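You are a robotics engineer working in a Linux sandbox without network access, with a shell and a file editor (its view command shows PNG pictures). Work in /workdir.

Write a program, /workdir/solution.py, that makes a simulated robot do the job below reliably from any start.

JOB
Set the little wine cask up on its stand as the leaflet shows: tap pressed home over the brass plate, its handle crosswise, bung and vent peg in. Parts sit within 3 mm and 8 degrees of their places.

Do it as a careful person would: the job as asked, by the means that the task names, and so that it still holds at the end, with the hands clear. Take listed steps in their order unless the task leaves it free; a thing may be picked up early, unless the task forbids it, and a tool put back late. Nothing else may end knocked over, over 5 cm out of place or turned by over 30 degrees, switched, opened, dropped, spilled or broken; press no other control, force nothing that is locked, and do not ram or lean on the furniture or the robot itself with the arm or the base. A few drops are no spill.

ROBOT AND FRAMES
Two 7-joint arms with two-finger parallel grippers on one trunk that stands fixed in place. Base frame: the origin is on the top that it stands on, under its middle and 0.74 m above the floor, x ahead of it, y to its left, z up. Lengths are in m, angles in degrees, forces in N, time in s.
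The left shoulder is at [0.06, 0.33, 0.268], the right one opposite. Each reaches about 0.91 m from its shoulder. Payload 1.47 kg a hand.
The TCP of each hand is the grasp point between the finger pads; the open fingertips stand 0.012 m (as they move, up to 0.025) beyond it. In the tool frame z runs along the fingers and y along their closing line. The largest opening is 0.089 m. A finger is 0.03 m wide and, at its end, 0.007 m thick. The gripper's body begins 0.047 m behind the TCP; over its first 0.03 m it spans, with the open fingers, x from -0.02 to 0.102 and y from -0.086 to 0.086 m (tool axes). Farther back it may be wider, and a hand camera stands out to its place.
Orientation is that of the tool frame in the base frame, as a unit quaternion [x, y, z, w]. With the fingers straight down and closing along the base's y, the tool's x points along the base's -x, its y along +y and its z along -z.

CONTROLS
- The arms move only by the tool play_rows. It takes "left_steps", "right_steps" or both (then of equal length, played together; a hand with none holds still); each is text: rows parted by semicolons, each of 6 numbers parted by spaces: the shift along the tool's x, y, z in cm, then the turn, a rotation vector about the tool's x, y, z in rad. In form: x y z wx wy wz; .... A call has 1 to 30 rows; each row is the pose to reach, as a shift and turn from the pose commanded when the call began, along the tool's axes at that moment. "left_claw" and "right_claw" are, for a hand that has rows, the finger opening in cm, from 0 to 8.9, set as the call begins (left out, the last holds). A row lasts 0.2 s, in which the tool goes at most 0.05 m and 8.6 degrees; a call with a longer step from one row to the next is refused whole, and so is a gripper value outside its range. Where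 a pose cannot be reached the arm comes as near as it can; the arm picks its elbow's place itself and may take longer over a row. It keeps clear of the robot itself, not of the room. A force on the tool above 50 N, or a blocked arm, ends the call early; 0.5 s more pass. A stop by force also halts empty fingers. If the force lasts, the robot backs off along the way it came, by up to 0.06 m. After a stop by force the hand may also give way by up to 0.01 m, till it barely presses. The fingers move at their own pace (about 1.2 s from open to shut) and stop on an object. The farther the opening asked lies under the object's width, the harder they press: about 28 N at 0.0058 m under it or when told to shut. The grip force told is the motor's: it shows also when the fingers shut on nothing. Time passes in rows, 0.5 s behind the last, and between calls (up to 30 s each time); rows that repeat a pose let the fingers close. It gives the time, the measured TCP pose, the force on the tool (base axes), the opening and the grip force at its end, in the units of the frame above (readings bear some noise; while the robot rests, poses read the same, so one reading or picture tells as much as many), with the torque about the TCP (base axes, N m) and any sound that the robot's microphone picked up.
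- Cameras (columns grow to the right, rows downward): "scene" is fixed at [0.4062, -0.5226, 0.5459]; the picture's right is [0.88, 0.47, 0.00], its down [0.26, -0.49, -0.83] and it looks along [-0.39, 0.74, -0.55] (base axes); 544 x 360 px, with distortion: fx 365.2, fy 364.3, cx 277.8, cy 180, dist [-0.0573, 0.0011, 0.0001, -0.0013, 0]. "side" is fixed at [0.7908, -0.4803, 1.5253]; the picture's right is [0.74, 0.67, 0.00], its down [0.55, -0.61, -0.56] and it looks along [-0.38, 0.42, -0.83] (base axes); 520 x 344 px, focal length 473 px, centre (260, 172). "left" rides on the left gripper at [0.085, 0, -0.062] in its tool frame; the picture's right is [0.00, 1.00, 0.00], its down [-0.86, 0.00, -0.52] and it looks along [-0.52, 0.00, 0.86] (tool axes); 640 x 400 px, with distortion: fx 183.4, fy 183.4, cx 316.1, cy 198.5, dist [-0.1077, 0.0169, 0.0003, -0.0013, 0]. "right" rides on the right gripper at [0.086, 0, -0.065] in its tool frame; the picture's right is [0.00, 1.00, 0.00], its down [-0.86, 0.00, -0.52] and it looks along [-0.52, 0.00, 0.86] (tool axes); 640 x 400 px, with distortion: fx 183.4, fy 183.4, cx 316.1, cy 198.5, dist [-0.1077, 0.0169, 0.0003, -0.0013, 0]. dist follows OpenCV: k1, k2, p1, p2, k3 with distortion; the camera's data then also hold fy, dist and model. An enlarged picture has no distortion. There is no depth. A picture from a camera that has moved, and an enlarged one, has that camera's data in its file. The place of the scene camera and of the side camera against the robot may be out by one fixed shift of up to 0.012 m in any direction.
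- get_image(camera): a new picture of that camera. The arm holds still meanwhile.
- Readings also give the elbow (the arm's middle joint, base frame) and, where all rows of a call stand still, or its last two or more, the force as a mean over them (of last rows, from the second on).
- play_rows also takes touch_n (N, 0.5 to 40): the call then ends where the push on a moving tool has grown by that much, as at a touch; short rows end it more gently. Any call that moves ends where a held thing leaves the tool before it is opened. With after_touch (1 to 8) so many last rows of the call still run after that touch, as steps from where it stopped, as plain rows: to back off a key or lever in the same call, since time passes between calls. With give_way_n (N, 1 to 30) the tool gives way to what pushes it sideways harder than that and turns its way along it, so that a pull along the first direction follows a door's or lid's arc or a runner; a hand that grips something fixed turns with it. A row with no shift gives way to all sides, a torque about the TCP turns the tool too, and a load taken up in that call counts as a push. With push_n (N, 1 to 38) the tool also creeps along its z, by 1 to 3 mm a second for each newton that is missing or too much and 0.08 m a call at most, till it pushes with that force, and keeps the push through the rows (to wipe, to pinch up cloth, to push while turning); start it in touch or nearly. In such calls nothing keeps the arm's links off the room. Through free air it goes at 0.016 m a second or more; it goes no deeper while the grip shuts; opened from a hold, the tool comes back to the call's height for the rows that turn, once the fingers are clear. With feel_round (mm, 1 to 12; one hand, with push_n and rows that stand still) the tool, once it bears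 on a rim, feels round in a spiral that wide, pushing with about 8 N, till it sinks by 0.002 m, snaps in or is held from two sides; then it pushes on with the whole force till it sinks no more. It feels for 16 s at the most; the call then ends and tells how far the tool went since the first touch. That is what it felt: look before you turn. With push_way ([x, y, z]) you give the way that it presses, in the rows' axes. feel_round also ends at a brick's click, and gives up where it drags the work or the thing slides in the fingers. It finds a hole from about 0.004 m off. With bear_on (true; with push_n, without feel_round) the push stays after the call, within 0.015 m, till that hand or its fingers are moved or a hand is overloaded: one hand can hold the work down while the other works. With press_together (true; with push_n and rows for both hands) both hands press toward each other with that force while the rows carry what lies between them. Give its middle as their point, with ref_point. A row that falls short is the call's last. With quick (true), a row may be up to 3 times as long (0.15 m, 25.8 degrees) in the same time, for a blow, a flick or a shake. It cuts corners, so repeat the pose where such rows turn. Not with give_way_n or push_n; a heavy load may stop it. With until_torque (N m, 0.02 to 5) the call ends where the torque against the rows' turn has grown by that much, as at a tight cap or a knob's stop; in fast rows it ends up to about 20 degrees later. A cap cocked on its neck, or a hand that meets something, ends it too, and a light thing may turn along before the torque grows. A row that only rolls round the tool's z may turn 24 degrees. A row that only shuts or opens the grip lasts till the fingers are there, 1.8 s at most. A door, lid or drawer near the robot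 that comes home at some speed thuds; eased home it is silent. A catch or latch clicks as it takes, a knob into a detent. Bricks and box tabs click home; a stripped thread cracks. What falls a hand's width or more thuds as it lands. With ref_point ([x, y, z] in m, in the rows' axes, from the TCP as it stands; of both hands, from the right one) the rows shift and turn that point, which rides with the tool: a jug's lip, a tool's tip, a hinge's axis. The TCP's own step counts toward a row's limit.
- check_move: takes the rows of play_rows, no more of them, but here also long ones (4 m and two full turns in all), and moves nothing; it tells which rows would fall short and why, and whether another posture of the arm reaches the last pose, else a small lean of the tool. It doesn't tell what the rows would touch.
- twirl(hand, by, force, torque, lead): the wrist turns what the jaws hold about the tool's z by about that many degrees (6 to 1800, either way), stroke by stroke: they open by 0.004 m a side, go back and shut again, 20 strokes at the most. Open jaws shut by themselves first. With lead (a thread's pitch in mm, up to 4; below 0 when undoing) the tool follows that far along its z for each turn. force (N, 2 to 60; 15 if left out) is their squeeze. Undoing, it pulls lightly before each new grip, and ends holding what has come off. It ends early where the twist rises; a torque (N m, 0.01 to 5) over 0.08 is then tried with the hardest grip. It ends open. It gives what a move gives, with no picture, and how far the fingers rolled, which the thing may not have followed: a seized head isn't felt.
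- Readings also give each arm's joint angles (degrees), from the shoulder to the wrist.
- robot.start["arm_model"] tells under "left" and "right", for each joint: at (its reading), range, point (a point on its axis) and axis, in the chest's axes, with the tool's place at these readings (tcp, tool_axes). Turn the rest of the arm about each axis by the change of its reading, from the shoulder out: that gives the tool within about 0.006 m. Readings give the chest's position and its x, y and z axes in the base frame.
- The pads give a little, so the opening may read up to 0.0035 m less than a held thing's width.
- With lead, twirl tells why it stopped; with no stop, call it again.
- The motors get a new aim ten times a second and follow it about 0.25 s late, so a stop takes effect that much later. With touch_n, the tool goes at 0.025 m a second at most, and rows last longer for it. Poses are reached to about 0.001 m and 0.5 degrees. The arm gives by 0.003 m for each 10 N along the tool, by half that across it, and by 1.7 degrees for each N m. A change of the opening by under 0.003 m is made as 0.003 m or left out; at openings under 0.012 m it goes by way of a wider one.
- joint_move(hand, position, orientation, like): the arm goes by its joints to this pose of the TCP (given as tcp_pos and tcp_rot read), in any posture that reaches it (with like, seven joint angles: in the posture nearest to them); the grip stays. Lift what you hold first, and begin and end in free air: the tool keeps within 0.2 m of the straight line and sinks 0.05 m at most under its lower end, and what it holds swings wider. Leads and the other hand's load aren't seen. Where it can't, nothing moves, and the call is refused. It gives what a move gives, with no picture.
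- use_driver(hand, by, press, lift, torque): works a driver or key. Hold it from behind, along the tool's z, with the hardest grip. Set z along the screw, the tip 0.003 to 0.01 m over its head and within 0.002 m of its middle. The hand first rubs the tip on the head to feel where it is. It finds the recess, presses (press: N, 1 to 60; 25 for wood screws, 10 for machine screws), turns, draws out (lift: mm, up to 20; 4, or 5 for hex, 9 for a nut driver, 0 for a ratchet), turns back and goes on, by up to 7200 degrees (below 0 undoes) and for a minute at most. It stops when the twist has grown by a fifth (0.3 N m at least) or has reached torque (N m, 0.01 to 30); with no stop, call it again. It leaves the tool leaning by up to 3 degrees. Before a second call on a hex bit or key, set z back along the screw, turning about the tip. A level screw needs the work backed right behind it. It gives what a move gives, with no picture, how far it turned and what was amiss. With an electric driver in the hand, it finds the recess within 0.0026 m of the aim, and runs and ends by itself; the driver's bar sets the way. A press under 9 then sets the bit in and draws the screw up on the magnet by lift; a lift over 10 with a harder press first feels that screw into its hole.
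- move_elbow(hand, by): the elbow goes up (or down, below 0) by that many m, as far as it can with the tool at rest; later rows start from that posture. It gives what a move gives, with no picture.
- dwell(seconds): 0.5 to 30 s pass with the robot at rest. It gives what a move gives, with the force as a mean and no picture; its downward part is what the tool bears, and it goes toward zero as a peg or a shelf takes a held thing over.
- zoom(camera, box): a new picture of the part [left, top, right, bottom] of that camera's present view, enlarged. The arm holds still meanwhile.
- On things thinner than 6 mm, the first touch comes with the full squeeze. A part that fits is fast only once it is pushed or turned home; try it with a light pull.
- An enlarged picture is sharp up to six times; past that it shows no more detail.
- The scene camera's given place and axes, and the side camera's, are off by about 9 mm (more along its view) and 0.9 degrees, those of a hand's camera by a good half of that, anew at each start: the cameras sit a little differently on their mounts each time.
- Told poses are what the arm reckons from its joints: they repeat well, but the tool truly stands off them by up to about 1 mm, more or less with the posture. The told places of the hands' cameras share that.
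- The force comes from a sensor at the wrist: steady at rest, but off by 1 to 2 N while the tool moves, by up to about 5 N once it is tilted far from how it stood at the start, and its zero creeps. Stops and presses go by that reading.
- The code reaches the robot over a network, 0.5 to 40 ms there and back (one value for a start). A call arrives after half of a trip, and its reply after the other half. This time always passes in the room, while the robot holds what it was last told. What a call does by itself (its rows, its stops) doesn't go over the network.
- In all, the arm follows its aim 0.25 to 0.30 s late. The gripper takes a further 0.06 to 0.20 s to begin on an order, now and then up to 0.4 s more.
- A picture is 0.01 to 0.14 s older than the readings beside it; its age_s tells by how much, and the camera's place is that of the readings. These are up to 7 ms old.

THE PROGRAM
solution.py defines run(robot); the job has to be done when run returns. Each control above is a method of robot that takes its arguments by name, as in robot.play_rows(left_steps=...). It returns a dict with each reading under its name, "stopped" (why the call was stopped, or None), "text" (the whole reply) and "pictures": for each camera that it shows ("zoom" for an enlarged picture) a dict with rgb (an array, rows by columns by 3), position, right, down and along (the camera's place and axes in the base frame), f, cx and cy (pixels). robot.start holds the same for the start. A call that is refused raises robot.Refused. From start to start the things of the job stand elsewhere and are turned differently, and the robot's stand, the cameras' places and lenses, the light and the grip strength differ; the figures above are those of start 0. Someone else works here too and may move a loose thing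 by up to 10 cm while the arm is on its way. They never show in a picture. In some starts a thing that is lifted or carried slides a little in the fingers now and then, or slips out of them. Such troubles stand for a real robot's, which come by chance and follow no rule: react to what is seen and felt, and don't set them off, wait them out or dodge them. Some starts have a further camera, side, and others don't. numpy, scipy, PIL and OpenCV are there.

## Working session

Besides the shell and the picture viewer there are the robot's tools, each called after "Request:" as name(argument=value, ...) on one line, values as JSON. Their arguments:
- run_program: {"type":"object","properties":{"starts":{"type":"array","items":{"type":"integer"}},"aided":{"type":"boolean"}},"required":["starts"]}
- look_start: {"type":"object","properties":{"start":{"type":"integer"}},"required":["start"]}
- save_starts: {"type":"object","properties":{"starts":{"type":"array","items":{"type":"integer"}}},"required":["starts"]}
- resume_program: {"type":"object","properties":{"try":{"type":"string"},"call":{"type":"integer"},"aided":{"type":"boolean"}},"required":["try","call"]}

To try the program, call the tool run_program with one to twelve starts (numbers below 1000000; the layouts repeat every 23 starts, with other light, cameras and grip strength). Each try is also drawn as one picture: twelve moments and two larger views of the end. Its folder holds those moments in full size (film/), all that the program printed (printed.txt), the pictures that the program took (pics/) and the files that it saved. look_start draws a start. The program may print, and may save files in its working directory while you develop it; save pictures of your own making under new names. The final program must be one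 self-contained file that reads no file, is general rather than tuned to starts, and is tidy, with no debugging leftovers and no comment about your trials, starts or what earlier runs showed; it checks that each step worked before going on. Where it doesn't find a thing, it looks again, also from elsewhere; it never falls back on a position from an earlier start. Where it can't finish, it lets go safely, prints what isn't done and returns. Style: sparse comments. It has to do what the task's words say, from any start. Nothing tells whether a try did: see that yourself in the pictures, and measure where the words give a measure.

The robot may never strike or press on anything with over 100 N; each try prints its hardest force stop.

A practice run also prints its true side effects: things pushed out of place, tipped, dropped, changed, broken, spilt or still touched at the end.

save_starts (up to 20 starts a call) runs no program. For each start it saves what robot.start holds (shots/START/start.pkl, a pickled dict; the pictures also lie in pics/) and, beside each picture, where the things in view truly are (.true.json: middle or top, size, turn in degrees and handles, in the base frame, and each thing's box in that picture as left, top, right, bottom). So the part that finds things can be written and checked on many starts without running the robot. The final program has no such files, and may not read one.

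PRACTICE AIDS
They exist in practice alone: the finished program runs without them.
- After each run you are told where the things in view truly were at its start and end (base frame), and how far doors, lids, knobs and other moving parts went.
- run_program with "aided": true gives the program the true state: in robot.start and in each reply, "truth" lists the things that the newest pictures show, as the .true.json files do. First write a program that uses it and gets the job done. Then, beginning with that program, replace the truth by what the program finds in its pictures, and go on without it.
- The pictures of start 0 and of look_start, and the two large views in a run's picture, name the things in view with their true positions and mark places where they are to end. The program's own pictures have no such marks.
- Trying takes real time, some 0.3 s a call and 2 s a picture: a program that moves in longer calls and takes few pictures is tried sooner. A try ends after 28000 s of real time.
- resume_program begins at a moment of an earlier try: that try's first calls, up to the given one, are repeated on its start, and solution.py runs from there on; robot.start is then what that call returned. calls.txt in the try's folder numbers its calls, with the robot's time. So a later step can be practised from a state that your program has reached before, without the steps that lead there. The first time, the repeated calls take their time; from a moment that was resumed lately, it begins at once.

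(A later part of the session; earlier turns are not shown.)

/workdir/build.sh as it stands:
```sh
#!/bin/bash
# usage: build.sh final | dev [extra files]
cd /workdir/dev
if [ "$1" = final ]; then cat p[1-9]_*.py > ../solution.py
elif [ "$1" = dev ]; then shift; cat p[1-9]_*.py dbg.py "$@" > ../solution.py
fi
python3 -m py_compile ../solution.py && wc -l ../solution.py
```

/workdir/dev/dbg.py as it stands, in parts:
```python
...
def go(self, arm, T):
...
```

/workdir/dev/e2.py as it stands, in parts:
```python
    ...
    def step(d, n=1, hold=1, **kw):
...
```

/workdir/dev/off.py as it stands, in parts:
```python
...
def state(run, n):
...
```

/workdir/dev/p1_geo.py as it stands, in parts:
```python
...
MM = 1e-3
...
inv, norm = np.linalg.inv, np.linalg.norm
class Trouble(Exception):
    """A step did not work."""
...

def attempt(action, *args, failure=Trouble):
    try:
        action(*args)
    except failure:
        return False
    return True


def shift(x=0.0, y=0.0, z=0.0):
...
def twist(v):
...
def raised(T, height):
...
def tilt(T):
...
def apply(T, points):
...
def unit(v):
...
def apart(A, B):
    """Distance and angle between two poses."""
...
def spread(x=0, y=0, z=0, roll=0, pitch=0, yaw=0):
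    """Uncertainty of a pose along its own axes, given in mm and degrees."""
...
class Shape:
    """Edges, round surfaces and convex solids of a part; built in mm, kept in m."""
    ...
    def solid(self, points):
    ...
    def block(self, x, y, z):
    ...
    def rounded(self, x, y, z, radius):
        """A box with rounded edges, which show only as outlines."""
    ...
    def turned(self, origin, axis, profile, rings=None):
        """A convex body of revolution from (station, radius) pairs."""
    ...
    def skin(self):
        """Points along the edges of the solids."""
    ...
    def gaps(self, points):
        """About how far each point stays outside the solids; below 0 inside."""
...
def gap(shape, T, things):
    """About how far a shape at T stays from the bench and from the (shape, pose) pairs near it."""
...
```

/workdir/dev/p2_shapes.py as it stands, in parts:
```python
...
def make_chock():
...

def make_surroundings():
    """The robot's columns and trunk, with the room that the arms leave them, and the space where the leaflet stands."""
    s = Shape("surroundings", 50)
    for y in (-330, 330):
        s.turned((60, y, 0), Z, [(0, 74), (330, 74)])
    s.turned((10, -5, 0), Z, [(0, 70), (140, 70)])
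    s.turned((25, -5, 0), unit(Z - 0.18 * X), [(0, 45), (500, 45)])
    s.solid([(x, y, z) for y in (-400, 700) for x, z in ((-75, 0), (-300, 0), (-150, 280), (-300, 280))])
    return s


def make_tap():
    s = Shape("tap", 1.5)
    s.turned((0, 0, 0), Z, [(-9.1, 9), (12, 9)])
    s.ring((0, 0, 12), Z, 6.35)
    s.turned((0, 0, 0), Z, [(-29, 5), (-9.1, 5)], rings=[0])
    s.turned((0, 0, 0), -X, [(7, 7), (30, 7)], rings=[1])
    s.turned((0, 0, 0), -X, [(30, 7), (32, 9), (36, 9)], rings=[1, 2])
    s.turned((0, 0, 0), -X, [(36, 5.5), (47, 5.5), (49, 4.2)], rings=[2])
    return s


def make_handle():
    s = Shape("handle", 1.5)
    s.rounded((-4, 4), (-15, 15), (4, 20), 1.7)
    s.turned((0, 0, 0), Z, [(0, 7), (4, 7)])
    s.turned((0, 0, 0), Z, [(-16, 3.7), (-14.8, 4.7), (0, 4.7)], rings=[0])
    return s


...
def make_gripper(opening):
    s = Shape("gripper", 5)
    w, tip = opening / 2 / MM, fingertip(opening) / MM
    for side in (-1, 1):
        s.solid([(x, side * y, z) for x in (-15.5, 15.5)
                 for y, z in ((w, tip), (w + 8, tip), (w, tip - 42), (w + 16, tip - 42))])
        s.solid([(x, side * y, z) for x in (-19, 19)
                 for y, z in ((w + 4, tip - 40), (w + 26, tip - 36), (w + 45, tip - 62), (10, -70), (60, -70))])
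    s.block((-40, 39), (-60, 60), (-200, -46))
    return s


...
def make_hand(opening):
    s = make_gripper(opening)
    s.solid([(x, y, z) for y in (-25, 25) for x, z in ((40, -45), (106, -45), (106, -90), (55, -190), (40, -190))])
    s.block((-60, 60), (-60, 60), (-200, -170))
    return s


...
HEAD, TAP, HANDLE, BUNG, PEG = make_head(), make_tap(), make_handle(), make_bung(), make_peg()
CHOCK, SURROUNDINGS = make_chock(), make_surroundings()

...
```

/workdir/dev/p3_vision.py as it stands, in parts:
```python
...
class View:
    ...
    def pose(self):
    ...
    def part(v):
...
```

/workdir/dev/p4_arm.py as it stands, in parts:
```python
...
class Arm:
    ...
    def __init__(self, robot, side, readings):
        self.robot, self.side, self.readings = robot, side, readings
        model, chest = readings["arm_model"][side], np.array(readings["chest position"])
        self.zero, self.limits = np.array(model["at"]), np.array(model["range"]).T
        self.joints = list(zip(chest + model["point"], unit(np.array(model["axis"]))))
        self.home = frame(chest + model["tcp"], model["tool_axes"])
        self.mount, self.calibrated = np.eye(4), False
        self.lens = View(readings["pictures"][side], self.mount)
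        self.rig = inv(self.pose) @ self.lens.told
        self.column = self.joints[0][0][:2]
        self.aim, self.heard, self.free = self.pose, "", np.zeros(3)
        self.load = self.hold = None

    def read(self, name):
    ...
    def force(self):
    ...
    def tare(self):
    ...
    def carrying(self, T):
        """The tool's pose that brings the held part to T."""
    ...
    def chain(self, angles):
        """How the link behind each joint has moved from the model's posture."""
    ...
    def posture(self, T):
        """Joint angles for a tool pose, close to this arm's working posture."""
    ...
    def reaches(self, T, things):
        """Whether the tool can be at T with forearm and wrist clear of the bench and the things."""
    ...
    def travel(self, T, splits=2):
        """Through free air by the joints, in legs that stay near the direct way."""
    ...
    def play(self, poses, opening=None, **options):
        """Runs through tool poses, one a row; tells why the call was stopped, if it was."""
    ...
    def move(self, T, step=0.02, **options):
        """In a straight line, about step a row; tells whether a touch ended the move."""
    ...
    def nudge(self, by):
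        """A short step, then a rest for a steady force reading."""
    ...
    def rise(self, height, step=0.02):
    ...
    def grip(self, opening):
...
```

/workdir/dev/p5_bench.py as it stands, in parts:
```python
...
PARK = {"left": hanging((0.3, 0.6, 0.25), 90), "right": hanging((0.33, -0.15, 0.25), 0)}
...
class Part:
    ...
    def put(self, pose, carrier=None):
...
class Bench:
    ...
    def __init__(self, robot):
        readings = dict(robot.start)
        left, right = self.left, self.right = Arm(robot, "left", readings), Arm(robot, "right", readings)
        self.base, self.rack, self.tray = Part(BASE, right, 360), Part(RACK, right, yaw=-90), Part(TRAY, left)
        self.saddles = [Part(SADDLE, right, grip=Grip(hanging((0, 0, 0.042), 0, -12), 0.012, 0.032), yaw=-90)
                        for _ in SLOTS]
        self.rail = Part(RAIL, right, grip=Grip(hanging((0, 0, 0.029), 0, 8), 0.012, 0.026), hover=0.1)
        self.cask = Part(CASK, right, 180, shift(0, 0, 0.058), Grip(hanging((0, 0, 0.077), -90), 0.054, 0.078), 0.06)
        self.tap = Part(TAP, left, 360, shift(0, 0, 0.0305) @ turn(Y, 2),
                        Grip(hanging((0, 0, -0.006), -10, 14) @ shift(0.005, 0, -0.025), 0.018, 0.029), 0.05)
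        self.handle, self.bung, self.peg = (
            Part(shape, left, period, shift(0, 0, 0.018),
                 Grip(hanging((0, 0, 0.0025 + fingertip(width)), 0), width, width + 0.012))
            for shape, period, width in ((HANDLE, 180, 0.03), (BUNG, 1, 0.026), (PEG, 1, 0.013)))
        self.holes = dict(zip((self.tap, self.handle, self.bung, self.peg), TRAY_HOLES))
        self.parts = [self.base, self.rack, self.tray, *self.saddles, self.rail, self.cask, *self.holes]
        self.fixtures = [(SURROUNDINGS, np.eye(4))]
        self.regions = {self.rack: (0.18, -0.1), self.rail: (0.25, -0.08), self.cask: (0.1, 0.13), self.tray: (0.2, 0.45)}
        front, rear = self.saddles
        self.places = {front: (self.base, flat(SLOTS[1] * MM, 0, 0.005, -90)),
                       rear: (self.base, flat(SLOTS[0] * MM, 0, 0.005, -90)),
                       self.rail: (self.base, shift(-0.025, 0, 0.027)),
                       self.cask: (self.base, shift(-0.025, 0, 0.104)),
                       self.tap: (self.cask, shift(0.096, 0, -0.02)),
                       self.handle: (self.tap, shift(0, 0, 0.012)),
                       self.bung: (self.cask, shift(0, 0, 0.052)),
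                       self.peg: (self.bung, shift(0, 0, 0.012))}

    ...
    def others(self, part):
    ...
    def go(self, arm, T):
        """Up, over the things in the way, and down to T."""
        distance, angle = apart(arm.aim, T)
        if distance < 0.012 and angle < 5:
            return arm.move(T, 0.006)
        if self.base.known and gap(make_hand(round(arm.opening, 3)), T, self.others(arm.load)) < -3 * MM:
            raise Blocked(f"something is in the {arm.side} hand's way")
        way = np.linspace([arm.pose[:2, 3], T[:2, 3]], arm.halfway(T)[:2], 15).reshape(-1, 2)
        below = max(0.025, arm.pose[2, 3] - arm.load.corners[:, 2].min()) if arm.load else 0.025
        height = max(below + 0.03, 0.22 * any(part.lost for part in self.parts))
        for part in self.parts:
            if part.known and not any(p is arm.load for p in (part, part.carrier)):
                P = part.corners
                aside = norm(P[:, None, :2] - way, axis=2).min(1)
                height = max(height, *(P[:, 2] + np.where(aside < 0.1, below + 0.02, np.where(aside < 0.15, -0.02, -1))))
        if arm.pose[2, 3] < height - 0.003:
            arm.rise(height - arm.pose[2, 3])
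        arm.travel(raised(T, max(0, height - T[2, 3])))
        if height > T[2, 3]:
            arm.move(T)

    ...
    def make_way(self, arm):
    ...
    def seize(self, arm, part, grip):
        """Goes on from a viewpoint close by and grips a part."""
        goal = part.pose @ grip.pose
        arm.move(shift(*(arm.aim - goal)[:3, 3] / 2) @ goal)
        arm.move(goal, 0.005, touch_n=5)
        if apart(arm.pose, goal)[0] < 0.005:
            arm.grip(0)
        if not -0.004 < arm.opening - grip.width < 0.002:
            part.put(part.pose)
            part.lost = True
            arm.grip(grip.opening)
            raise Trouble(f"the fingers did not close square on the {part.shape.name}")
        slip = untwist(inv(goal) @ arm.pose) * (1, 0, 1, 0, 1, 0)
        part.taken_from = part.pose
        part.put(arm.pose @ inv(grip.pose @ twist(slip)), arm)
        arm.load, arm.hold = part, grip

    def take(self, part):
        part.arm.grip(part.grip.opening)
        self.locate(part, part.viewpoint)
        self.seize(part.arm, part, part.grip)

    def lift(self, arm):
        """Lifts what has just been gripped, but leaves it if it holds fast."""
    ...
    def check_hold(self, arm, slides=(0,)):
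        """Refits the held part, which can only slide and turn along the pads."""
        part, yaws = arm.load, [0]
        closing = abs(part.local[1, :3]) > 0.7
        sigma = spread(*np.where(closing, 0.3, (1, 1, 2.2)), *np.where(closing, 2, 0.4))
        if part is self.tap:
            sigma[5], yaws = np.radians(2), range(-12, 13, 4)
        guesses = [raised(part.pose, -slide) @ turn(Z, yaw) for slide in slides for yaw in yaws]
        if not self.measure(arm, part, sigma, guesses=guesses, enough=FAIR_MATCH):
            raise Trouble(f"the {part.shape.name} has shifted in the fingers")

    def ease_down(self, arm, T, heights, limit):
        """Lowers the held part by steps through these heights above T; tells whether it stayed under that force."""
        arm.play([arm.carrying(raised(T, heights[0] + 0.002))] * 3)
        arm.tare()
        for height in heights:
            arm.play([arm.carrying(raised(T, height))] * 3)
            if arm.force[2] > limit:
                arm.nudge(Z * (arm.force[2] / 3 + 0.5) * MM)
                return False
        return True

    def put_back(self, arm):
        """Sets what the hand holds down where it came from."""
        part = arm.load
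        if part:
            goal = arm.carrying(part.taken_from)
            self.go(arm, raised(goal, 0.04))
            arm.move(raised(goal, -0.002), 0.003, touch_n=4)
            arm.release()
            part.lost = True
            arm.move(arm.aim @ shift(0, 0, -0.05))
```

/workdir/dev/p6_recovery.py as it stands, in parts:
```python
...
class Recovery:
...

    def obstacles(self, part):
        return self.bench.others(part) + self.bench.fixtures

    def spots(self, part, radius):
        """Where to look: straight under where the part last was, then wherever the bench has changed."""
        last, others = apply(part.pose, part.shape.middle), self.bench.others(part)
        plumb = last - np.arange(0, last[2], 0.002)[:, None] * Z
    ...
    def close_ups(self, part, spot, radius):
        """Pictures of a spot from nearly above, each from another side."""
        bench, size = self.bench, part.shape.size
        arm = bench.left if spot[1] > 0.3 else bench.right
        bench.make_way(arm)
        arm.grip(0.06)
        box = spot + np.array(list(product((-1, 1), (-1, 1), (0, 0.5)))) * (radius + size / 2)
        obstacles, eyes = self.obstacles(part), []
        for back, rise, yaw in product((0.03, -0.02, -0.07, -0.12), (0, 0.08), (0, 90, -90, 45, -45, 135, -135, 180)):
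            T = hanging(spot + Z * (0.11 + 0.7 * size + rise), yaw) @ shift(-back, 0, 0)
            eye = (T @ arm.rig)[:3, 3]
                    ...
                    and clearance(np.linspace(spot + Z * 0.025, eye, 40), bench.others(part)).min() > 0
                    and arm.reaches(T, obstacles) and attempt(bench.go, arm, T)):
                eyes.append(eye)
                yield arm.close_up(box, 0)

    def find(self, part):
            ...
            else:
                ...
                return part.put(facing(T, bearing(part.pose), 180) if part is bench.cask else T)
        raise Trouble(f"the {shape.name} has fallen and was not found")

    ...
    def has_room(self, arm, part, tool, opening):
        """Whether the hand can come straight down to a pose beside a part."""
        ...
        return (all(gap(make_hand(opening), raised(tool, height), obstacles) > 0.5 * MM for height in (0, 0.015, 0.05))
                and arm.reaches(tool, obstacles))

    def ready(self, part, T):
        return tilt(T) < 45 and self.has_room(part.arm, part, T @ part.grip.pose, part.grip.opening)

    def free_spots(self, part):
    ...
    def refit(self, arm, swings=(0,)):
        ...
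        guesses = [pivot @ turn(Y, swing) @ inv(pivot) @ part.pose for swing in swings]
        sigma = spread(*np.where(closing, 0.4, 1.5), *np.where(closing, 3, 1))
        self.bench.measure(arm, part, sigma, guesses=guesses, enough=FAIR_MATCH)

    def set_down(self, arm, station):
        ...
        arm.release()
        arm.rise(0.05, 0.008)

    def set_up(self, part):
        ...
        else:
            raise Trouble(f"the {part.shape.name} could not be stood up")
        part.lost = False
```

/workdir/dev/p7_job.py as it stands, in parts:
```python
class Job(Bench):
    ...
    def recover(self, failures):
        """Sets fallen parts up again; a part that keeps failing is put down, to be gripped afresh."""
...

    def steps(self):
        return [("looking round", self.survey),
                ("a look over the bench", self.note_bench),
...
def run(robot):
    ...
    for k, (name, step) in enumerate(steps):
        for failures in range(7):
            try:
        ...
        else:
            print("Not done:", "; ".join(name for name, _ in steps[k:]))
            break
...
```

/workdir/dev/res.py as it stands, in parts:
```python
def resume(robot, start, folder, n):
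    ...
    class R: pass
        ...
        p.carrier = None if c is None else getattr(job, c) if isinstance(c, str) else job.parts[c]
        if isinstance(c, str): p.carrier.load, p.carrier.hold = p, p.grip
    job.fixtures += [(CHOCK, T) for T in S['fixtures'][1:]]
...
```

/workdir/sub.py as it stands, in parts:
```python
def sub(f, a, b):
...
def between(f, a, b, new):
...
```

View /workdir/m.png

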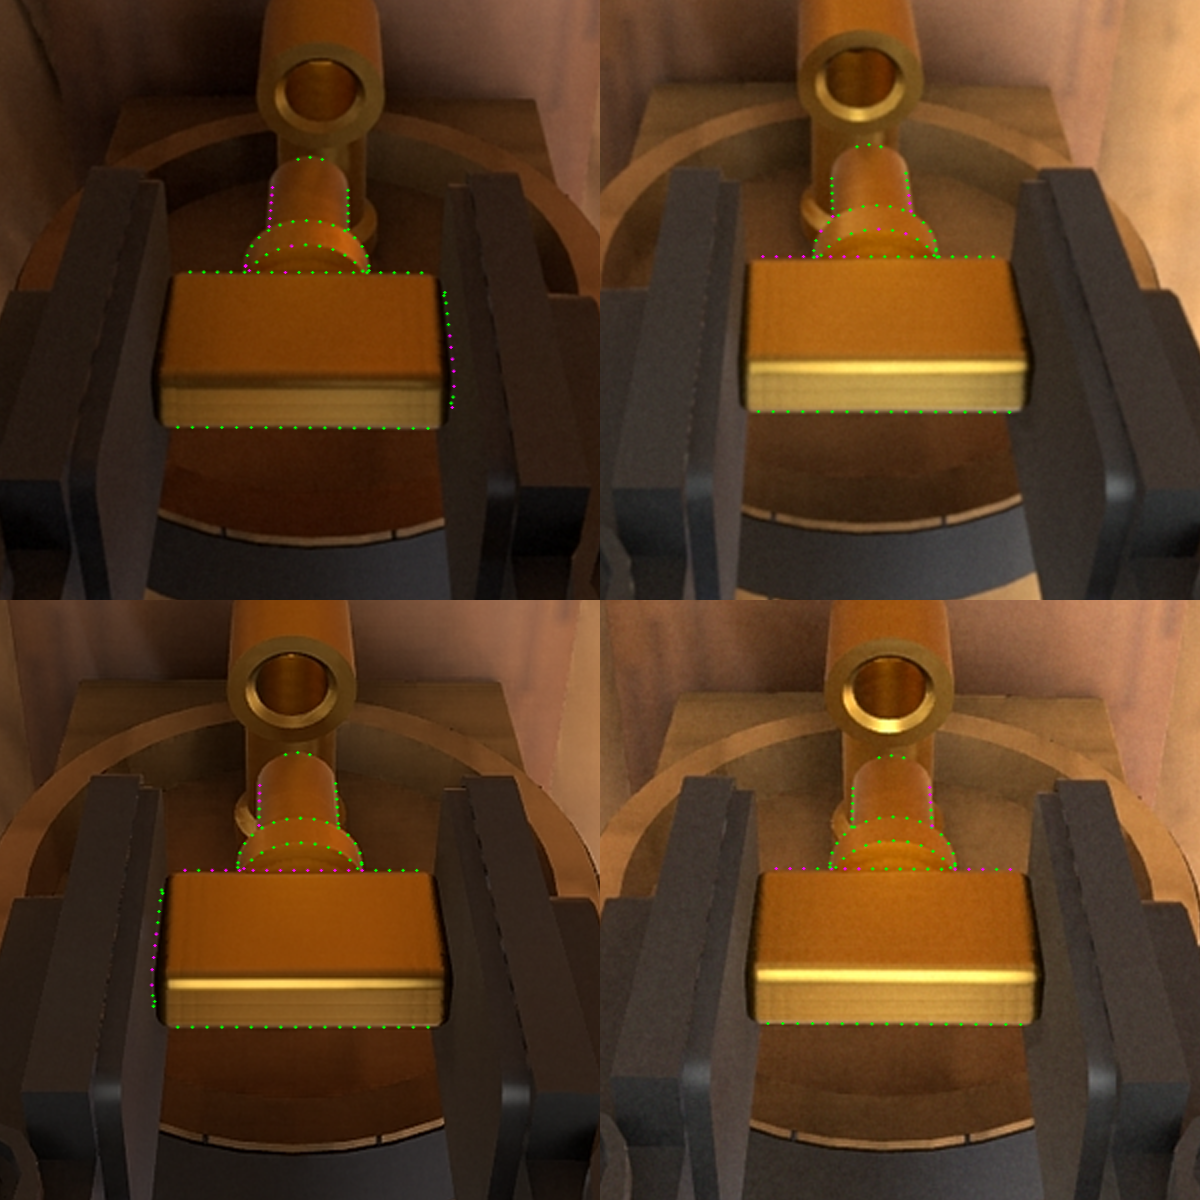

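```bash
cd /workdir/dev; cat ../sub.py; cat > o8.py <<'E'
exec(open('off.py').read())
for run in ('031_start107','031_start106','031_start104'):
    n=sorted(int(f.split('state')[-1][:-4]) for f in glob.glob('/workdir/runs/%s/state*.pkl'%run))[1]
    job=state(run,n); R=job.recovery
    for p in job.places:
        tool=p.pose@p.grip.pose; O=R.obstacles(p)
        g=[min((round(1000*gap(make_hand(p.grip.opening),raised(tool,h),[o]),1),o[0].name) for o in O) for h in (0,.015,.05)]
        print(run,p.shape.name,g,p.arm.reaches(tool,O),p.arm.reaches(tool,[]))
E
python3 o8.py
```

```text
def sub(f, a, b):
    f='/workdir/dev/'+{'1':'p1_geo.py','2':'p2_shapes.py','3':'p3_vision.py','4':'p4_arm.py','5':'p5_bench.py','6':'p6_recovery.py','7':'p7_job.py'}.get(str(f),str(f))
    s=open(f).read(); assert s.count(a)==1, (f,s.count(a),a); open(f,'w').write(s.replace(a,b))
def between(f, a, b, new):
    f='/workdir/dev/'+{'1':'p1_geo.py','2':'p2_shapes.py','3':'p3_vision.py','4':'p4_arm.py','5':'p5_bench.py','6':'p6_recovery.py','7':'p7_job.py'}.get(str(f),str(f))
    s=open(f).read(); i=s.index(a); j=s.index(b,i) if b else len(s); open(f,'w').write(s[:i]+new+s[j:])
031_start107 saddle [(np.float64(-0.2), 'rack'), (np.float64(12.2), 'saddle'), (np.float64(30.1), 'surroundings')] True True
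031_start107 saddle [(np.float64(-10.0), 'surroundings'), (np.float64(-8.0), 'surroundings'), (np.float64(-1.7), 'surroundings')] False True
031_start107 rail [(np.float64(2.1), 'base'), (np.float64(17.1), 'base'), (np.float64(52.1), 'base')] True True
031_start107 cask [(np.float64(19.5), 'surroundings'), (np.float64(20.1), 'surroundings'), (np.float64(21.0), 'surroundings')] False True
031_start107 tap [(np.float64(-11.1), 'surroundings'), (np.float64(-11.1), 'surroundings'), (np.float64(-11.1), 'surroundings')] False True
031_start107 handle [(np.float64(-10.2), 'surroundings'), (np.float64(-10.2), 'surroundings'), (np.float64(-10.2), 'surroundings')] False True
031_start107 bung [(np.float64(3.2), 'tray'), (np.float64(18.2), 'tray'), (np.float64(20.8), 'surroundings')] True True
031_start107 vent peg [(np.float64(2.5), 'tray'), (np.float64(17.5), 'tray'), (np.float64(40.5), 'bung')] True True
031_start106 saddle [(np.float64(-0.2), 'rack'), (np.float64(12.2), 'saddle'), (np.float64(29.7), 'surroundings')] True True
031_start106 saddle [(np.float64(-10.6), 'surroundings'), (np.float64(-7.9), 'surroundings'), (np.float64(-2.4), 'surroundings')] False True
031_start106 rail [(np.float64(2.0), 'base'), (np.float64(9.1), 'saddle'), (np.float64(25.9), 'saddle')] True True
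031_start106 cask [(np.float64(20.2), 'surroundings'), (np.float64(19.6), 'surroundings'), (np.float64(20.8), 'surroundings')] False True
031_start106 tap [(np.float64(-9.9), 'surroundings'), (np.float64(-9.9), 'surroundings'), (np.float64(-9.9), 'surroundings')] False True
031_start106 handle [(np.float64(-8.7), 'surroundings'), (np.float64(-8.7), 'surroundings'), (np.float64(-8.7), 'surroundings')] False True
031_start106 bung [(np.float64(3.2), 'tray'), (np.float64(18.2), 'tray'), (np.float64(22.7), 'surroundings')] True True
031_start106 vent peg [(np.float64(2.5), 'tray'), (np.float64(17.5), 'tray'), (np.float64(40.5), 'bung')] True True
031_start104 saddle [(np.float64(-0.2), 'rack'), (np.float64(12.2), 'saddle'), (np.float64(31.3), 'saddle')] True True
031_start104 saddle [(np.float64(-0.2), 'rack'), (np.float64(12.2), 'saddle'), (np.float64(19.8), 'surroundings')] True True
031_start104 rail [(np.float64(2.1), 'base'), (np.float64(10.9), 'saddle'), (np.float64(20.1), 'saddle')] True True
031_start104 cask [(np.float64(19.3), 'surroundings'), (np.float64(18.5), 'surroundings'), (np.float64(18.1), 'surroundings')] False True
031_start104 tap [(np.float64(1.0), 'tray'), (np.float64(13.2), 'tray'), (np.float64(27.4), 'surroundings')] True True
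031_start104 handle [(np.float64(3.5), 'tray'), (np.float64(18.5), 'tray'), (np.float64(31.5), 'surroundings')] True True
031_start104 bung [(np.float64(3.2), 'tray'), (np.float64(18.2), 'tray'), (np.float64(36.3), 'vent peg')] True True
031_start104 vent peg [(np.float64(2.5), 'tray'), (np.float64(17.5), 'tray'), (np.float64(40.5), 'bung')] True True
```

```bash
cd /workdir; python3 - <<'E'
from sub import *
sub(2,"s.rounded((-4, 4), (-15, 15), (4, 20), 1.7)","s.rounded((-3.8, 3.8), (-15, 15), (4, 20), 1.9)")
sub(2,"s.block((-60, 60), (-60, 60), (-200, -170))","s.turned((0, 0, 0), Z, [(-200, 60), (-170, 60)])")
E
cd dev; cat > o8.py <<'E'
exec(open('off.py').read())
for run in ('031_start107','031_start104'):
    n=sorted(int(f.split('state')[-1][:-4]) for f in glob.glob('/workdir/runs/%s/state*.pkl'%run))[1]
    job=state(run,n); R=job.recovery
    for p in job.places:
        tool=p.pose@p.grip.pose; O=R.obstacles(p); arm=p.arm; H=make_hand(p.grip.opening)
        P=apply(tool,H.skin); g=SURROUNDINGS.gaps(P); k=g.argmin()
        q=arm.posture(tool)
        elbow, wrist, _, flange = [apply(link, point) for link, (point, _) in zip(arm.chain(q), arm.joints)][3:]
        limb = np.linspace([elbow, flange], wrist, 8); c=SURROUNDINGS.gaps(limb); j=np.unravel_index(c.argmin(),c.shape)
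        print(run,p.shape.name,'%.1f'%(g[k]*1000),H.skin[k]*1000,P[k]*1000,'limb %.1f'%(c.min()*1000),limb[j]*1000,q.round())
E
python3 o8.py
```

```text
031_start107 saddle 31.8 [ -40.    60.  -139.7] [ 99.74 -51.46 169.58] limb 62.8 [  94.57 -193.19  372.85] [ 42. -16.  29. 167.   5.  39. 155.]
031_start107 saddle -10.0 [-40.   60.  -92.9] [ 29.87 -60.9  123.55] limb 45.9 [ 86.9  -95.92 203.49] [ 63. -20.  24. 170.  10.  41. 167.]
031_start107 rail 97.2 [ -40.   -60.  -106.3] [ 231.23 -159.51  139.57] limb 61.6 [ 195.56 -195.67  361.57] [ 10.  -3.  34. 158. -10.  29. -42.]
031_start107 cask 20.5 [ 19.   68.8 -25.2] [ 28.23  82.25 159.92] limb 44.2 [ 33.13  34.57 405.18] [ 62.  12.  36. 122.  -9.  50. 103.]
031_start107 tap -11.1 [-40. -60. -46.] [112.81 361.56 102.07] limb 48.8 [182.82 417.49 191.21] [  50.  -25.  -82.  161.  159.  -35. -110.]
031_start107 handle 0.8 [-40. -60. -46.] [114.77 380.18  91.19] limb 40.6 [174.63 420.41 194.98] [ 21. -17. -46. 166. 154. -29. -91.]
031_start107 bung 40.6 [ -40.    0. -200.] [174.56 435.45 245.36] limb 68.8 [188.07 472.84 368.57] [  25.  -11.  -68.  157.  159.  -28. -114.]
031_start107 vent peg 61.4 [ -60.    0. -170.] [174.49 465.43 215.44] limb 96.6 [158.39 500.65 402.75] [  48.  -14.  -98.  150.  152.  -31. -115.]
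031_start104 saddle 50.8 [106.  25. -90.] [ 184.8  -205.28  151.94] limb 72.0 [ 129.77 -184.    373.04] [ 27. -12.  34. 163.   1.  38. 149.]
031_start104 saddle 17.0 [ -40.    60.  -126.3] [ 79.2  -55.35 156.98] limb 58.0 [  82.15 -198.01  373.08] [ 48. -18.  27. 168.   7.  40. 157.]
031_start104 rail 130.6 [-40. -60. -46.] [ 231.9  -125.4    79.84] limb 70.2 [ 188.22 -189.29  400.25] [ 22.   3.  27. 152. -14.  31. -35.]
031_start104 cask 21.1 [-19.   68.8 -25.2] [ 40.98  80.37 159.57] limb 43.5 [ 66.59  83.51 367.27] [ 55.  10.  36. 123.  -8.  49.  96.]
031_start104 tap 34.9 [-40. -60. -46.] [163.11 362.42 102.19] limb 72.6 [206.57 458.91 385.83] [  71.  -28.  -93.  153.  156.  -36. -100.]
031_start104 handle 40.0 [ 19.  -51.3 -31.6] [174.02 440.    76.91] limb 76.8 [205.67 408.71 406.83] [ 50.  -9. -71. 156. 161. -28. -94.]
031_start104 bung 41.5 [ -30.5  -60.  -181.5] [165.4  445.54 227.  ] limb 73.4 [203.69 457.54 403.35] [ 64. -14. -95. 151. 152. -31. -98.]
031_start104 vent peg 68.5 [ -55.4  -23.  -170. ] [202.46 470.53 215.58] limb 98.4 [200.56 502.37 398.23] [  69.  -19. -108.  144.  146.  -34. -101.]
```

```bash
cd /workdir; python3 - <<'E'
from sub import *
between(2,"def make_surroundings():","def make_tap():",'''def make_trunk():
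    """The robot's columns and middle, with the room that the arms leave them."""
    s = Shape("trunk", 50)
    for y in (-330, 330):
        s.turned((60, y, 0), Z, [(0, 72), (330, 72)])
    s.turned((10, -5, 0), Z, [(0, 67), (140, 67)])
    s.turned((25, -5, 0), unit(Z - 0.18 * X), [(0, 45), (500, 45)])
    return s


def make_back():
    """The strip behind the robot, where the leaflet stands."""
    s = Shape("back of the bench", 50)
    s.solid([(x, y, z) for y in (-400, 700) for x, z in ((-75, 0), (-300, 0), (-150, 280), (-300, 280))])
    return s


''')
sub(2,"CHOCK, SURROUNDINGS = make_chock(), make_surroundings()","CHOCK, TRUNK, BACK = make_chock(), make_trunk(), make_back()")
sub(2,"    s.block((-40, 39), (-60, 60), (-200, -46))\n","    s.solid([(a * x, b * y, z) for x, y in ((40, 42), (22, 60)) for a, b, z in product((-1, 1), (-1, 1), (-200, -46))])\n")
sub(5,"self.fixtures = [(SURROUNDINGS, np.eye(4))]","self.fixtures = [(BACK, np.eye(4))]")
sub(6,"""    def obstacles(self, part):
        return self.bench.others(part) + self.bench.fixtures
""","""    def obstacles(self, part):
        return self.bench.others(part) + self.bench.fixtures + [(TRUNK, np.eye(4))]

    def reaches(self, arm, part, T):
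        return arm.reaches(T, self.bench.others(part) + self.bench.fixtures)
""")
sub(6,"and arm.reaches(T, obstacles) and attempt","and self.reaches(arm, part, T) and attempt")
sub(6,"and arm.reaches(tool, obstacles))","and self.reaches(arm, part, tool))")
sub(6,"""        return tilt(T) < 45 and self.has_room(part.arm, part, T @ part.grip.pose, part.grip.opening)
""","""        \"\"\"Whether a part at T can be taken by its usual grip.\"\"\"
        if part.taken_from is not None and np.less(apart(T, part.taken_from), (0.004, 10)).all():
            return True
        return tilt(T) < 45 and self.has_room(part.arm, part, T @ part.grip.pose, part.grip.opening)
""")
sub(5,"""        part.taken_from = part.pose
        part.put(arm.pose @ inv(grip.pose @ twist(slip)), arm)
        arm.load, arm.hold = part, grip
""","""        arm.load, arm.hold, arm.source = part, grip, part.pose
        part.put(arm.pose @ inv(grip.pose @ twist(slip)), arm)
""")
sub(5,"""        self.seize(part.arm, part, part.grip)
""","""        self.seize(part.arm, part, part.grip)
        part.taken_from = part.arm.source
""")
sub(5,"goal = arm.carrying(part.taken_from)","goal = arm.carrying(arm.source)")
sub(4,"self.load = self.hold = None","self.load = self.hold = self.source = None")
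sub(5,"sigma = spread(*np.where(closing, 0.3, (1, 1, 2.2))","sigma = spread(*np.where(closing, 0.8, (1, 1, 2.2))")
sub(6,"sigma = spread(*np.where(closing, 0.4, 1.5)","sigma = spread(*np.where(closing, 0.8, 1.5)")
sub(5,"""        arm.travel(raised(T, max(0, height - T[2, 3])))
""","""        above, aside = (raised(P, max(0, height - P[2, 3])) for P in (T, PARK[arm.side]))
        if not attempt(arm.travel, above, failure=Blocked):
            arm.travel(aside)
            arm.travel(above)
""")
sub(5,"""                aside = norm(P[:, None, :2] - way, axis=2).min(1)
                height = max(height, *(P[:, 2] + np.where(aside < 0.1, below + 0.02, np.where(aside < 0.15, -0.02, -1))))""",
"""                off = norm(P[:, None, :2] - way, axis=2).min(1)
                height = max(height, *(P[:, 2] + np.where(off < 0.1, below + 0.02, np.where(off < 0.15, -0.02, -1))))""")
between(5,"    def ease_down(","    def put_back(",'''    def ease_down(self, arm, T, heights, limit):
        """Lowers the held part through these heights above T, yielding sideways; tells whether it stayed under limit."""
        arm.play([arm.carrying(raised(T, heights[0] + 0.002))] * 3)
        arm.tare()
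        for height in heights:
            for _ in range(3):
                arm.play([arm.carrying(raised(T, height))] * 3)
                if norm(arm.force[:2]) < 0.8 or arm.force[2] > 2 * limit:
                    break
                T = shift(*0.5 * MM * unit(arm.force[:2])) @ T
            if arm.force[2] > limit:
                arm.nudge(Z * (arm.force[2] / 3 + 0.5) * MM)
                return False
        return True

''')
sub(6,"""            raise Trouble(f"the {part.shape.name} could not be stood up")
        part.lost = False""","""            raise Trouble(f"the {part.shape.name} could not be stood up")
        bench.make_way(part.arm)
        part.lost = False""")
E
cd dev; sed -i 's/SURROUNDINGS/TRUNK/g' o8.py; python3 o8.py | cut -c1-110; grep -n SURROUND *.py
```

```text
031_start107 saddle 40.3 [   6.1   57.5 -170. ] [101.95 -90.27 208.8 ] limb 64.8 [  94.57 -193.19  372.85] [ 4
031_start107 saddle -0.5 [ -40.    42.  -106.3] [ 47.83 -58.19 136.72] limb 45.9 [ 86.9  -95.92 203.49] [ 63. 
031_start107 rail 103.9 [-26.5 -55.5 -46. ] [ 235.34 -154.14   77.98] limb 63.6 [ 195.56 -195.67  361.57] [ 10
031_start107 cask 21.2 [  9.5  69.8 -26.5] [ 18.73  81.27 161.19] limb 44.2 [ 33.13  34.57 405.18] [ 62.  12. 
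031_start107 tap 2.8 [-22. -60. -46.] [115.8  378.6   97.11] limb 50.8 [182.82 417.49 191.21] [  50.  -25.  -8
031_start107 handle 14.7 [ -29.   -53.  -106.3] [121.72 391.24 151.49] limb 42.6 [174.63 420.41 194.98] [ 21. 
031_start107 bung 40.3 [ -33.   -49.  -139.7] [125.57 442.27 185.04] limb 70.8 [188.07 472.84 368.57] [  25.  
031_start107 vent peg 63.4 [ -60.    0. -170.] [174.49 465.43 215.44] limb 98.6 [158.39 500.65 402.75] [  48. 
031_start104 saddle 52.8 [106.  25. -90.] [ 184.8  -205.28  151.94] limb 74.0 [ 129.77 -184.    373.04] [ 27. 
031_start104 saddle 28.8 [ -22.   60. -133.] [ 79.25 -71.56 167.27] limb 60.0 [  82.15 -198.01  373.08] [ 48. 
031_start104 rail 134.6 [-40. -42. -46.] [ 249.79 -123.45   79.87] limb 70.2 [ 188.22 -189.29  400.25] [ 22.  
031_start104 cask 24.1 [-19.   68.8 -25.2] [ 40.98  80.37 159.57] limb 43.5 [ 66.59  83.51 367.27] [ 55.  10. 
031_start104 tap 40.1 [  6.3 -60.  -70. ] [172.06 412.75 112.51] limb 74.6 [206.57 458.91 385.83] [  71.  -28.
031_start104 handle 40.0 [  -0.   -53.3 -170. ] [172.02 421.02 215.31] limb 76.8 [205.67 408.71 406.83] [ 50. 
031_start104 bung 42.8 [ -31.4  -50.6 -126.3] [174.77 444.61 171.79] limb 73.4 [203.69 457.54 403.35] [ 64. -1
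031_start104 vent peg 70.5 [ -55.4  -23.  -170. ] [202.46 470.53 215.58] limb 100.4 [200.56 502.37 398.23] [  
o6.py:3:h = make_hand(0.034); print(len(h.skin), len(SURROUNDINGS.skin), h.size, norm(h.corners - h.middle, axis=1).max())
```

```bash
cd /workdir; python3 - <<'E'
from sub import *
sub(1,'''def attempt(''','''class Missing(Trouble):
    """A fallen part is nowhere on the bench."""


def attempt(''')
sub(6,'raise Trouble(f"the {shape.name} has fallen and was not found")','raise Missing(f"the {shape.name} has fallen and was not found")')
sub(5,"arm.load, arm.hold, arm.source = part, grip, part.pose","arm.load, arm.hold, arm.source = part, grip, arm.pose")
sub(5,"part.taken_from = part.arm.source","part.taken_from = part.pose")
sub(5,"""            goal = arm.carrying(arm.source)
            self.go(arm, raised(goal, 0.04))
            arm.move(raised(goal, -0.002), 0.003, touch_n=4)
""","""            self.go(arm, raised(arm.source, 0.05))
            arm.move(arm.source, 0.003, touch_n=4)
""")
sub(5,"arm.move(arm.aim @ shift(0, 0, -0.05))","arm.rise(0.05, 0.008)")
between(7,"    def steps(self):",'        return [("looking round"','''    def persist(self, name, step):
        """Begins a step again after each trouble; tells whether it got done."""
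        troubles = []
        while len(troubles) < 7 and sum(isinstance(t, Missing) for t in troubles) < 2:
            try:
                self.recover(len(troubles))
                step()
                return True
            except Trouble as trouble:
                print(f"{name}: {trouble}")
                troubles.append(trouble)
        return False

    def steps(self):
''')
between(7,"        for failures in range(7):",'            print("Not done',"        if not job.persist(name, step):\n")
E
tail -25 dev/p7_job.py; sed -i 's/p.carrier.load, p.carrier.hold = p, p.grip/p.carrier.load, p.carrier.hold, p.carrier.source = p, p.grip, taken @ p.grip.pose/' dev/res.py
echo '{"parts":["saddle0","saddle1","rail","cask","tap","handle","bung","peg"],"count":3,"transit":0.3}' > dev/which.json; ./build.sh dev res.py e22.py
```

```text
                *((f"{which} saddle in its slot", partial(self.set_on_base, saddle))
                  for which, saddle in zip(("front", "rear"), self.saddles)),
                ("rail in the saddles", partial(self.set_on_base, self.rail)),
                ("room at the tap's end", self.make_room),
                ("cask on the saddles", partial(self.set_on_base, self.cask)),
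                ("a second look over the bench", self.note_bench),
                ("tap pressed home", self.set_tap),
                ("cask in the middle", self.centre_cask),
                ("handle in the tap", self.set_handle),
                ("bung in", partial(self.set_plug, self.bung)),
                ("vent peg in", partial(self.set_plug, self.peg)),
                ("last look at the handle", self.set_handle),
                ("last look at the cask", self.centre_cask)]


def run(robot):
    job = Job(robot)
    steps = job.steps()
    for k, (name, step) in enumerate(steps):
        if not job.persist(name, step):
            print("Not done:", "; ".join(name for name, _ in steps[k:]))
            break
    for arm in job.left, job.right:
        attempt(job.put_back, arm)
        attempt(job.park, arm)
2049 ../solution.py
```

Request:
run_program(starts=[0,2,4,6,8,10], aided=true)

```text
start 0: the program ran to its end; ended at 4000 s after 1707 calls; force stops 0; side effects: none; picture: runs/032_start0/film.png
truly, at the start (base frame, m): cask stand base middle [0.208, 0.118, 0.01], turned 80.0 degrees; cask saddle middle [0.16, -0.12, 0.034], turned 90.0 degrees; cask saddle middle [0.09, -0.12, 0.034], turned 90.0 degrees; notched rail middle [0.278, -0.101, 0.01], turned 78.0 degrees; little wine cask middle [0.01, 0.15, 0.07], turned 180.0 degrees; tap handle middle [0.175, 0.42, 0.02], turned -180.0 degrees; wooden bung middle [0.175, 0.475, 0.018], turned 90.0 degrees; vent peg middle [0.175, 0.525, 0.019], turned 90.0 degrees; brass tap middle [0.175, 0.345, 0.022], turned -180.0 degrees
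truly, at the end (base frame, m): cask stand base middle [0.208, 0.118, 0.01], turned 80.0 degrees; cask saddle middle [0.275, 0.301, 0.006], turned -90.0 degrees; cask saddle middle [0.09, -0.12, 0.034], turned 90.0 degrees; notched rail middle [0.278, -0.101, 0.01], turned 78.0 degrees; little wine cask middle [0.01, 0.15, 0.07], turned 180.0 degrees; tap handle middle [0.175, 0.42, 0.02], turned -180.0 degrees; wooden bung middle [0.175, 0.475, 0.018], turned 90.0 degrees; vent peg middle [0.175, 0.525, 0.019], turned 90.0 degrees; brass tap middle [0.175, 0.345, 0.022], turned -180.0 degrees
front saddle in its slot: staged drop
front saddle in its slot: the saddle is no longer where it was
front saddle in its slot: the saddle could not be stood up
front saddle in its slot: the saddle could not be stood up
front saddle in its slot: the saddle could not be stood up
front saddle in its slot: the saddle could not be stood up
front saddle in its slot: the saddle could not be stood up
Not done: front saddle in its slot; rear saddle in its slot; rail in the saddles; room at the tap's end; cask on the saddles; a second look over the bench; tap pressed home; cask in the middle; handle in the tap; bung in; vent peg in; last look at the handle; last look at the cask

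start 2: the program ran to its end; ended at 4341 s after 1837 calls; force stops 0; side effects: none; picture: runs/032_start2/film.png
truly, at the start (base frame, m): cask stand base middle [0.239, 0.109, 0.01], turned 117.0 degrees; cask saddle middle [0.21, -0.12, 0.034], turned 90.0 degrees; cask saddle middle [0.14, -0.12, 0.034], turned 90.0 degrees; notched rail middle [0.263, -0.13, 0.01], turned 102.0 degrees; little wine cask middle [0.06, 0.15, 0.07], turned -180.0 degrees; tap handle middle [0.225, 0.42, 0.02], turned -180.0 degrees; wooden bung middle [0.225, 0.475, 0.018], turned 90.0 degrees; vent peg middle [0.225, 0.525, 0.019], turned 90.0 degrees; brass tap middle [0.225, 0.345, 0.022], turned -180.0 degrees
truly, at the end (base frame, m): cask stand base middle [0.239, 0.109, 0.01], turned 117.0 degrees; cask saddle middle [0.323, -0.059, 0.006], turned -90.0 degrees; cask saddle middle [0.141, -0.12, 0.034], turned 89.0 degrees; notched rail middle [0.263, -0.13, 0.01], turned 102.0 degrees; little wine cask middle [0.06, 0.15, 0.07], turned -180.0 degrees; tap handle middle [0.225, 0.42, 0.02], turned -180.0 degrees; wooden bung middle [0.225, 0.475, 0.018], turned 90.0 degrees; vent peg middle [0.225, 0.525, 0.019], turned 90.0 degrees; brass tap middle [0.225, 0.345, 0.022], turned -180.0 degrees
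front saddle in its slot: staged drop
front saddle in its slot: the saddle could not be stood up
front saddle in its slot: the saddle could not be stood up
front saddle in its slot: the saddle could not be stood up
front saddle in its slot: the saddle could not be stood up
front saddle in its slot: the saddle could not be stood up
front saddle in its slot: the saddle could not be stood up
Not done: front saddle in its slot; rear saddle in its slot; rail in the saddles; room at the tap's end; cask on the saddles; a second look over the bench; tap pressed home; cask in the middle; handle in the tap; bung in; vent peg in; last look at the handle; last look at the cask

start 4: the program ran to its end; ended at 804 s after 480 calls; force stops 0; side effects: none; picture: runs/032_start4/film.png
truly, at the start (base frame, m): cask stand base middle [0.174, 0.126, 0.01], turned 83.0 degrees; cask saddle middle [0.16, -0.12, 0.034], turned 90.0 degrees; cask saddle middle [0.09, -0.12, 0.034], turned 90.0 degrees; notched rail middle [0.221, -0.121, 0.01], turned 82.0 degrees; little wine cask middle [0.01, 0.15, 0.07], turned 180.0 degrees; tap handle middle [0.175, 0.42, 0.02], turned -180.0 degrees; wooden bung middle [0.175, 0.475, 0.018], turned 90.0 degrees; vent peg middle [0.175, 0.525, 0.019], turned 90.0 degrees; brass tap middle [0.175, 0.345, 0.022], turned -180.0 degrees
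truly, at the end (base frame, m): cask stand base middle [0.176, 0.125, 0.01], turned 84.0 degrees; cask saddle middle [0.176, 0.14, 0.04], turned 174.0 degrees; cask saddle middle [0.17, 0.059, 0.039], turned 174.0 degrees; notched rail middle [0.173, 0.1, 0.038], turned 85.0 degrees; little wine cask middle [0.171, 0.077, 0.117], turned 179.0 degrees; tap handle middle [0.172, 0.172, 0.092], turned 138.0 degrees; wooden bung middle [0.175, 0.475, 0.018], turned 105.0 degrees; vent peg middle [0.175, 0.525, 0.019], turned 90.0 degrees; brass tap middle [0.172, 0.15, 0.071], turned 179.0 degrees
cask on the saddles: staged drop
bung in: staged drop
bung in: the cask was not seen
bung in: the cask was not seen
bung in: the cask was not seen
bung in: the cask was not seen
bung in: the cask was not seen
bung in: the cask was not seen
Not done: bung in; vent peg in; last look at the handle; last look at the cask

start 6: the program ran to its end; ended at 1833 s after 892 calls; force stops 0; side effects: none; picture: runs/032_start6/film.png
truly, at the start (base frame, m): cask stand base middle [0.22, 0.105, 0.01], turned 94.0 degrees; cask saddle middle [0.21, -0.12, 0.034], turned 90.0 degrees; cask saddle middle [0.14, -0.12, 0.034], turned 90.0 degrees; notched rail middle [0.297, -0.148, 0.01], turned 115.0 degrees; little wine cask middle [0.06, 0.15, 0.07], turned -180.0 degrees; tap handle middle [0.225, 0.42, 0.02], turned -180.0 degrees; wooden bung middle [0.225, 0.475, 0.018], turned 90.0 degrees; vent peg middle [0.225, 0.525, 0.019], turned 90.0 degrees; brass tap middle [0.225, 0.345, 0.022], turned -180.0 degrees
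truly, at the end (base frame, m): 
cask on the saddles: staged drop
handle in the tap: staged drop
handle in the tap: the left arm refused: it found no way there; nothing moved
handle in the tap: the left arm refused: it found no way there; nothing moved
handle in the tap: the left arm refused: it found no way there; nothing moved
handle in the tap: the handle left the fingers
handle in the tap: the left arm refused: it found no way there; nothing moved
handle in the tap: the left arm refused: it found no way there; nothing moved
Not done: handle in the tap; bung in; vent peg in; last look at the handle; last look at the cask

start 8: the program ran to its end; ended at 1228 s after 721 calls; force stops 0; side effects: none; picture: runs/032_start8/film.png
truly, at the start (base frame, m): cask stand base middle [0.184, 0.103, 0.01], turned 110.0 degrees; cask saddle middle [0.16, -0.12, 0.034], turned 90.0 degrees; cask saddle middle [0.09, -0.12, 0.034], turned 90.0 degrees; notched rail middle [0.224, -0.117, 0.01], turned 63.0 degrees; little wine cask middle [0.01, 0.15, 0.07], turned -180.0 degrees; tap handle middle [0.175, 0.42, 0.02], turned -180.0 degrees; wooden bung middle [0.175, 0.475, 0.018], turned 90.0 degrees; vent peg middle [0.175, 0.525, 0.019], turned 90.0 degrees; brass tap middle [0.175, 0.345, 0.022], turned -180.0 degrees
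truly, at the end (base frame, m): cask stand base middle [0.211, 0.106, 0.01], turned 110.0 degrees; cask saddle middle [0.205, 0.12, 0.039], turned -160.0 degrees; cask saddle middle [0.233, 0.045, 0.039], turned -160.0 degrees; notched rail middle [0.219, 0.082, 0.037], turned -70.0 degrees; little wine cask middle [0.219, 0.082, 0.116], turned -160.0 degrees; tap handle middle [0.187, 0.172, 0.097], turned -160.0 degrees; wooden bung middle [0.219, 0.081, 0.155], turned 110.0 degrees; vent peg middle [0.219, 0.082, 0.169], turned -14.0 degrees; brass tap middle [0.193, 0.153, 0.075], turned -160.0 degrees
rail in the saddles: staged drop
cask on the saddles: staged drop
vent peg in: staged drop

start 10: the program ran to its end; ended at 1493 s after 666 calls; force stops 0; side effects: none; picture: runs/032_start10/film.png
truly, at the start (base frame, m): cask stand base middle [0.262, 0.165, 0.01], turned 76.0 degrees; cask saddle middle [0.21, -0.12, 0.034], turned 90.0 degrees; cask saddle middle [0.14, -0.12, 0.034], turned 90.0 degrees; notched rail middle [0.277, -0.136, 0.01], turned 77.0 degrees; little wine cask middle [0.06, 0.15, 0.07], turned -180.0 degrees; tap handle middle [0.225, 0.42, 0.02], turned -180.0 degrees; wooden bung middle [0.225, 0.475, 0.018], turned 90.0 degrees; vent peg middle [0.225, 0.525, 0.019], turned 90.0 degrees; brass tap middle [0.225, 0.345, 0.022], turned -180.0 degrees
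truly, at the end (base frame, m): cask stand base middle [0.262, 0.164, 0.01], turned 76.0 degrees; cask saddle middle [0.266, 0.179, 0.039], turned 166.0 degrees; cask saddle middle [0.247, 0.101, 0.039], turned 166.0 degrees; notched rail middle [0.256, 0.14, 0.037], turned 77.0 degrees; little wine cask middle [0.262, 0.13, 0.112], turned 165.0 degrees; tap handle middle [0.225, 0.42, 0.02], turned -180.0 degrees; wooden bung middle [0.225, 0.475, 0.018], turned 90.0 degrees; vent peg middle [0.225, 0.525, 0.019], turned 90.0 degrees; brass tap middle [0.303, 0.421, 0.009], turned 9.0 degrees
cask on the saddles: staged drop
cask on the saddles: the cask left the fingers
tap pressed home: staged drop
tap pressed home: the tap left the fingers
tap pressed home: the left arm refused: it found no way there; nothing moved
tap pressed home: the left arm refused: it found no way there; nothing moved
tap pressed home: the tap left the fingers
tap pressed home: the left arm refused: it found no way there; nothing moved
tap pressed home: the left arm refused: it found no way there; nothing moved
Not done: tap pressed home; cask in the middle; handle in the tap; bung in; vent peg in; last look at the handle; last look at the cask
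```

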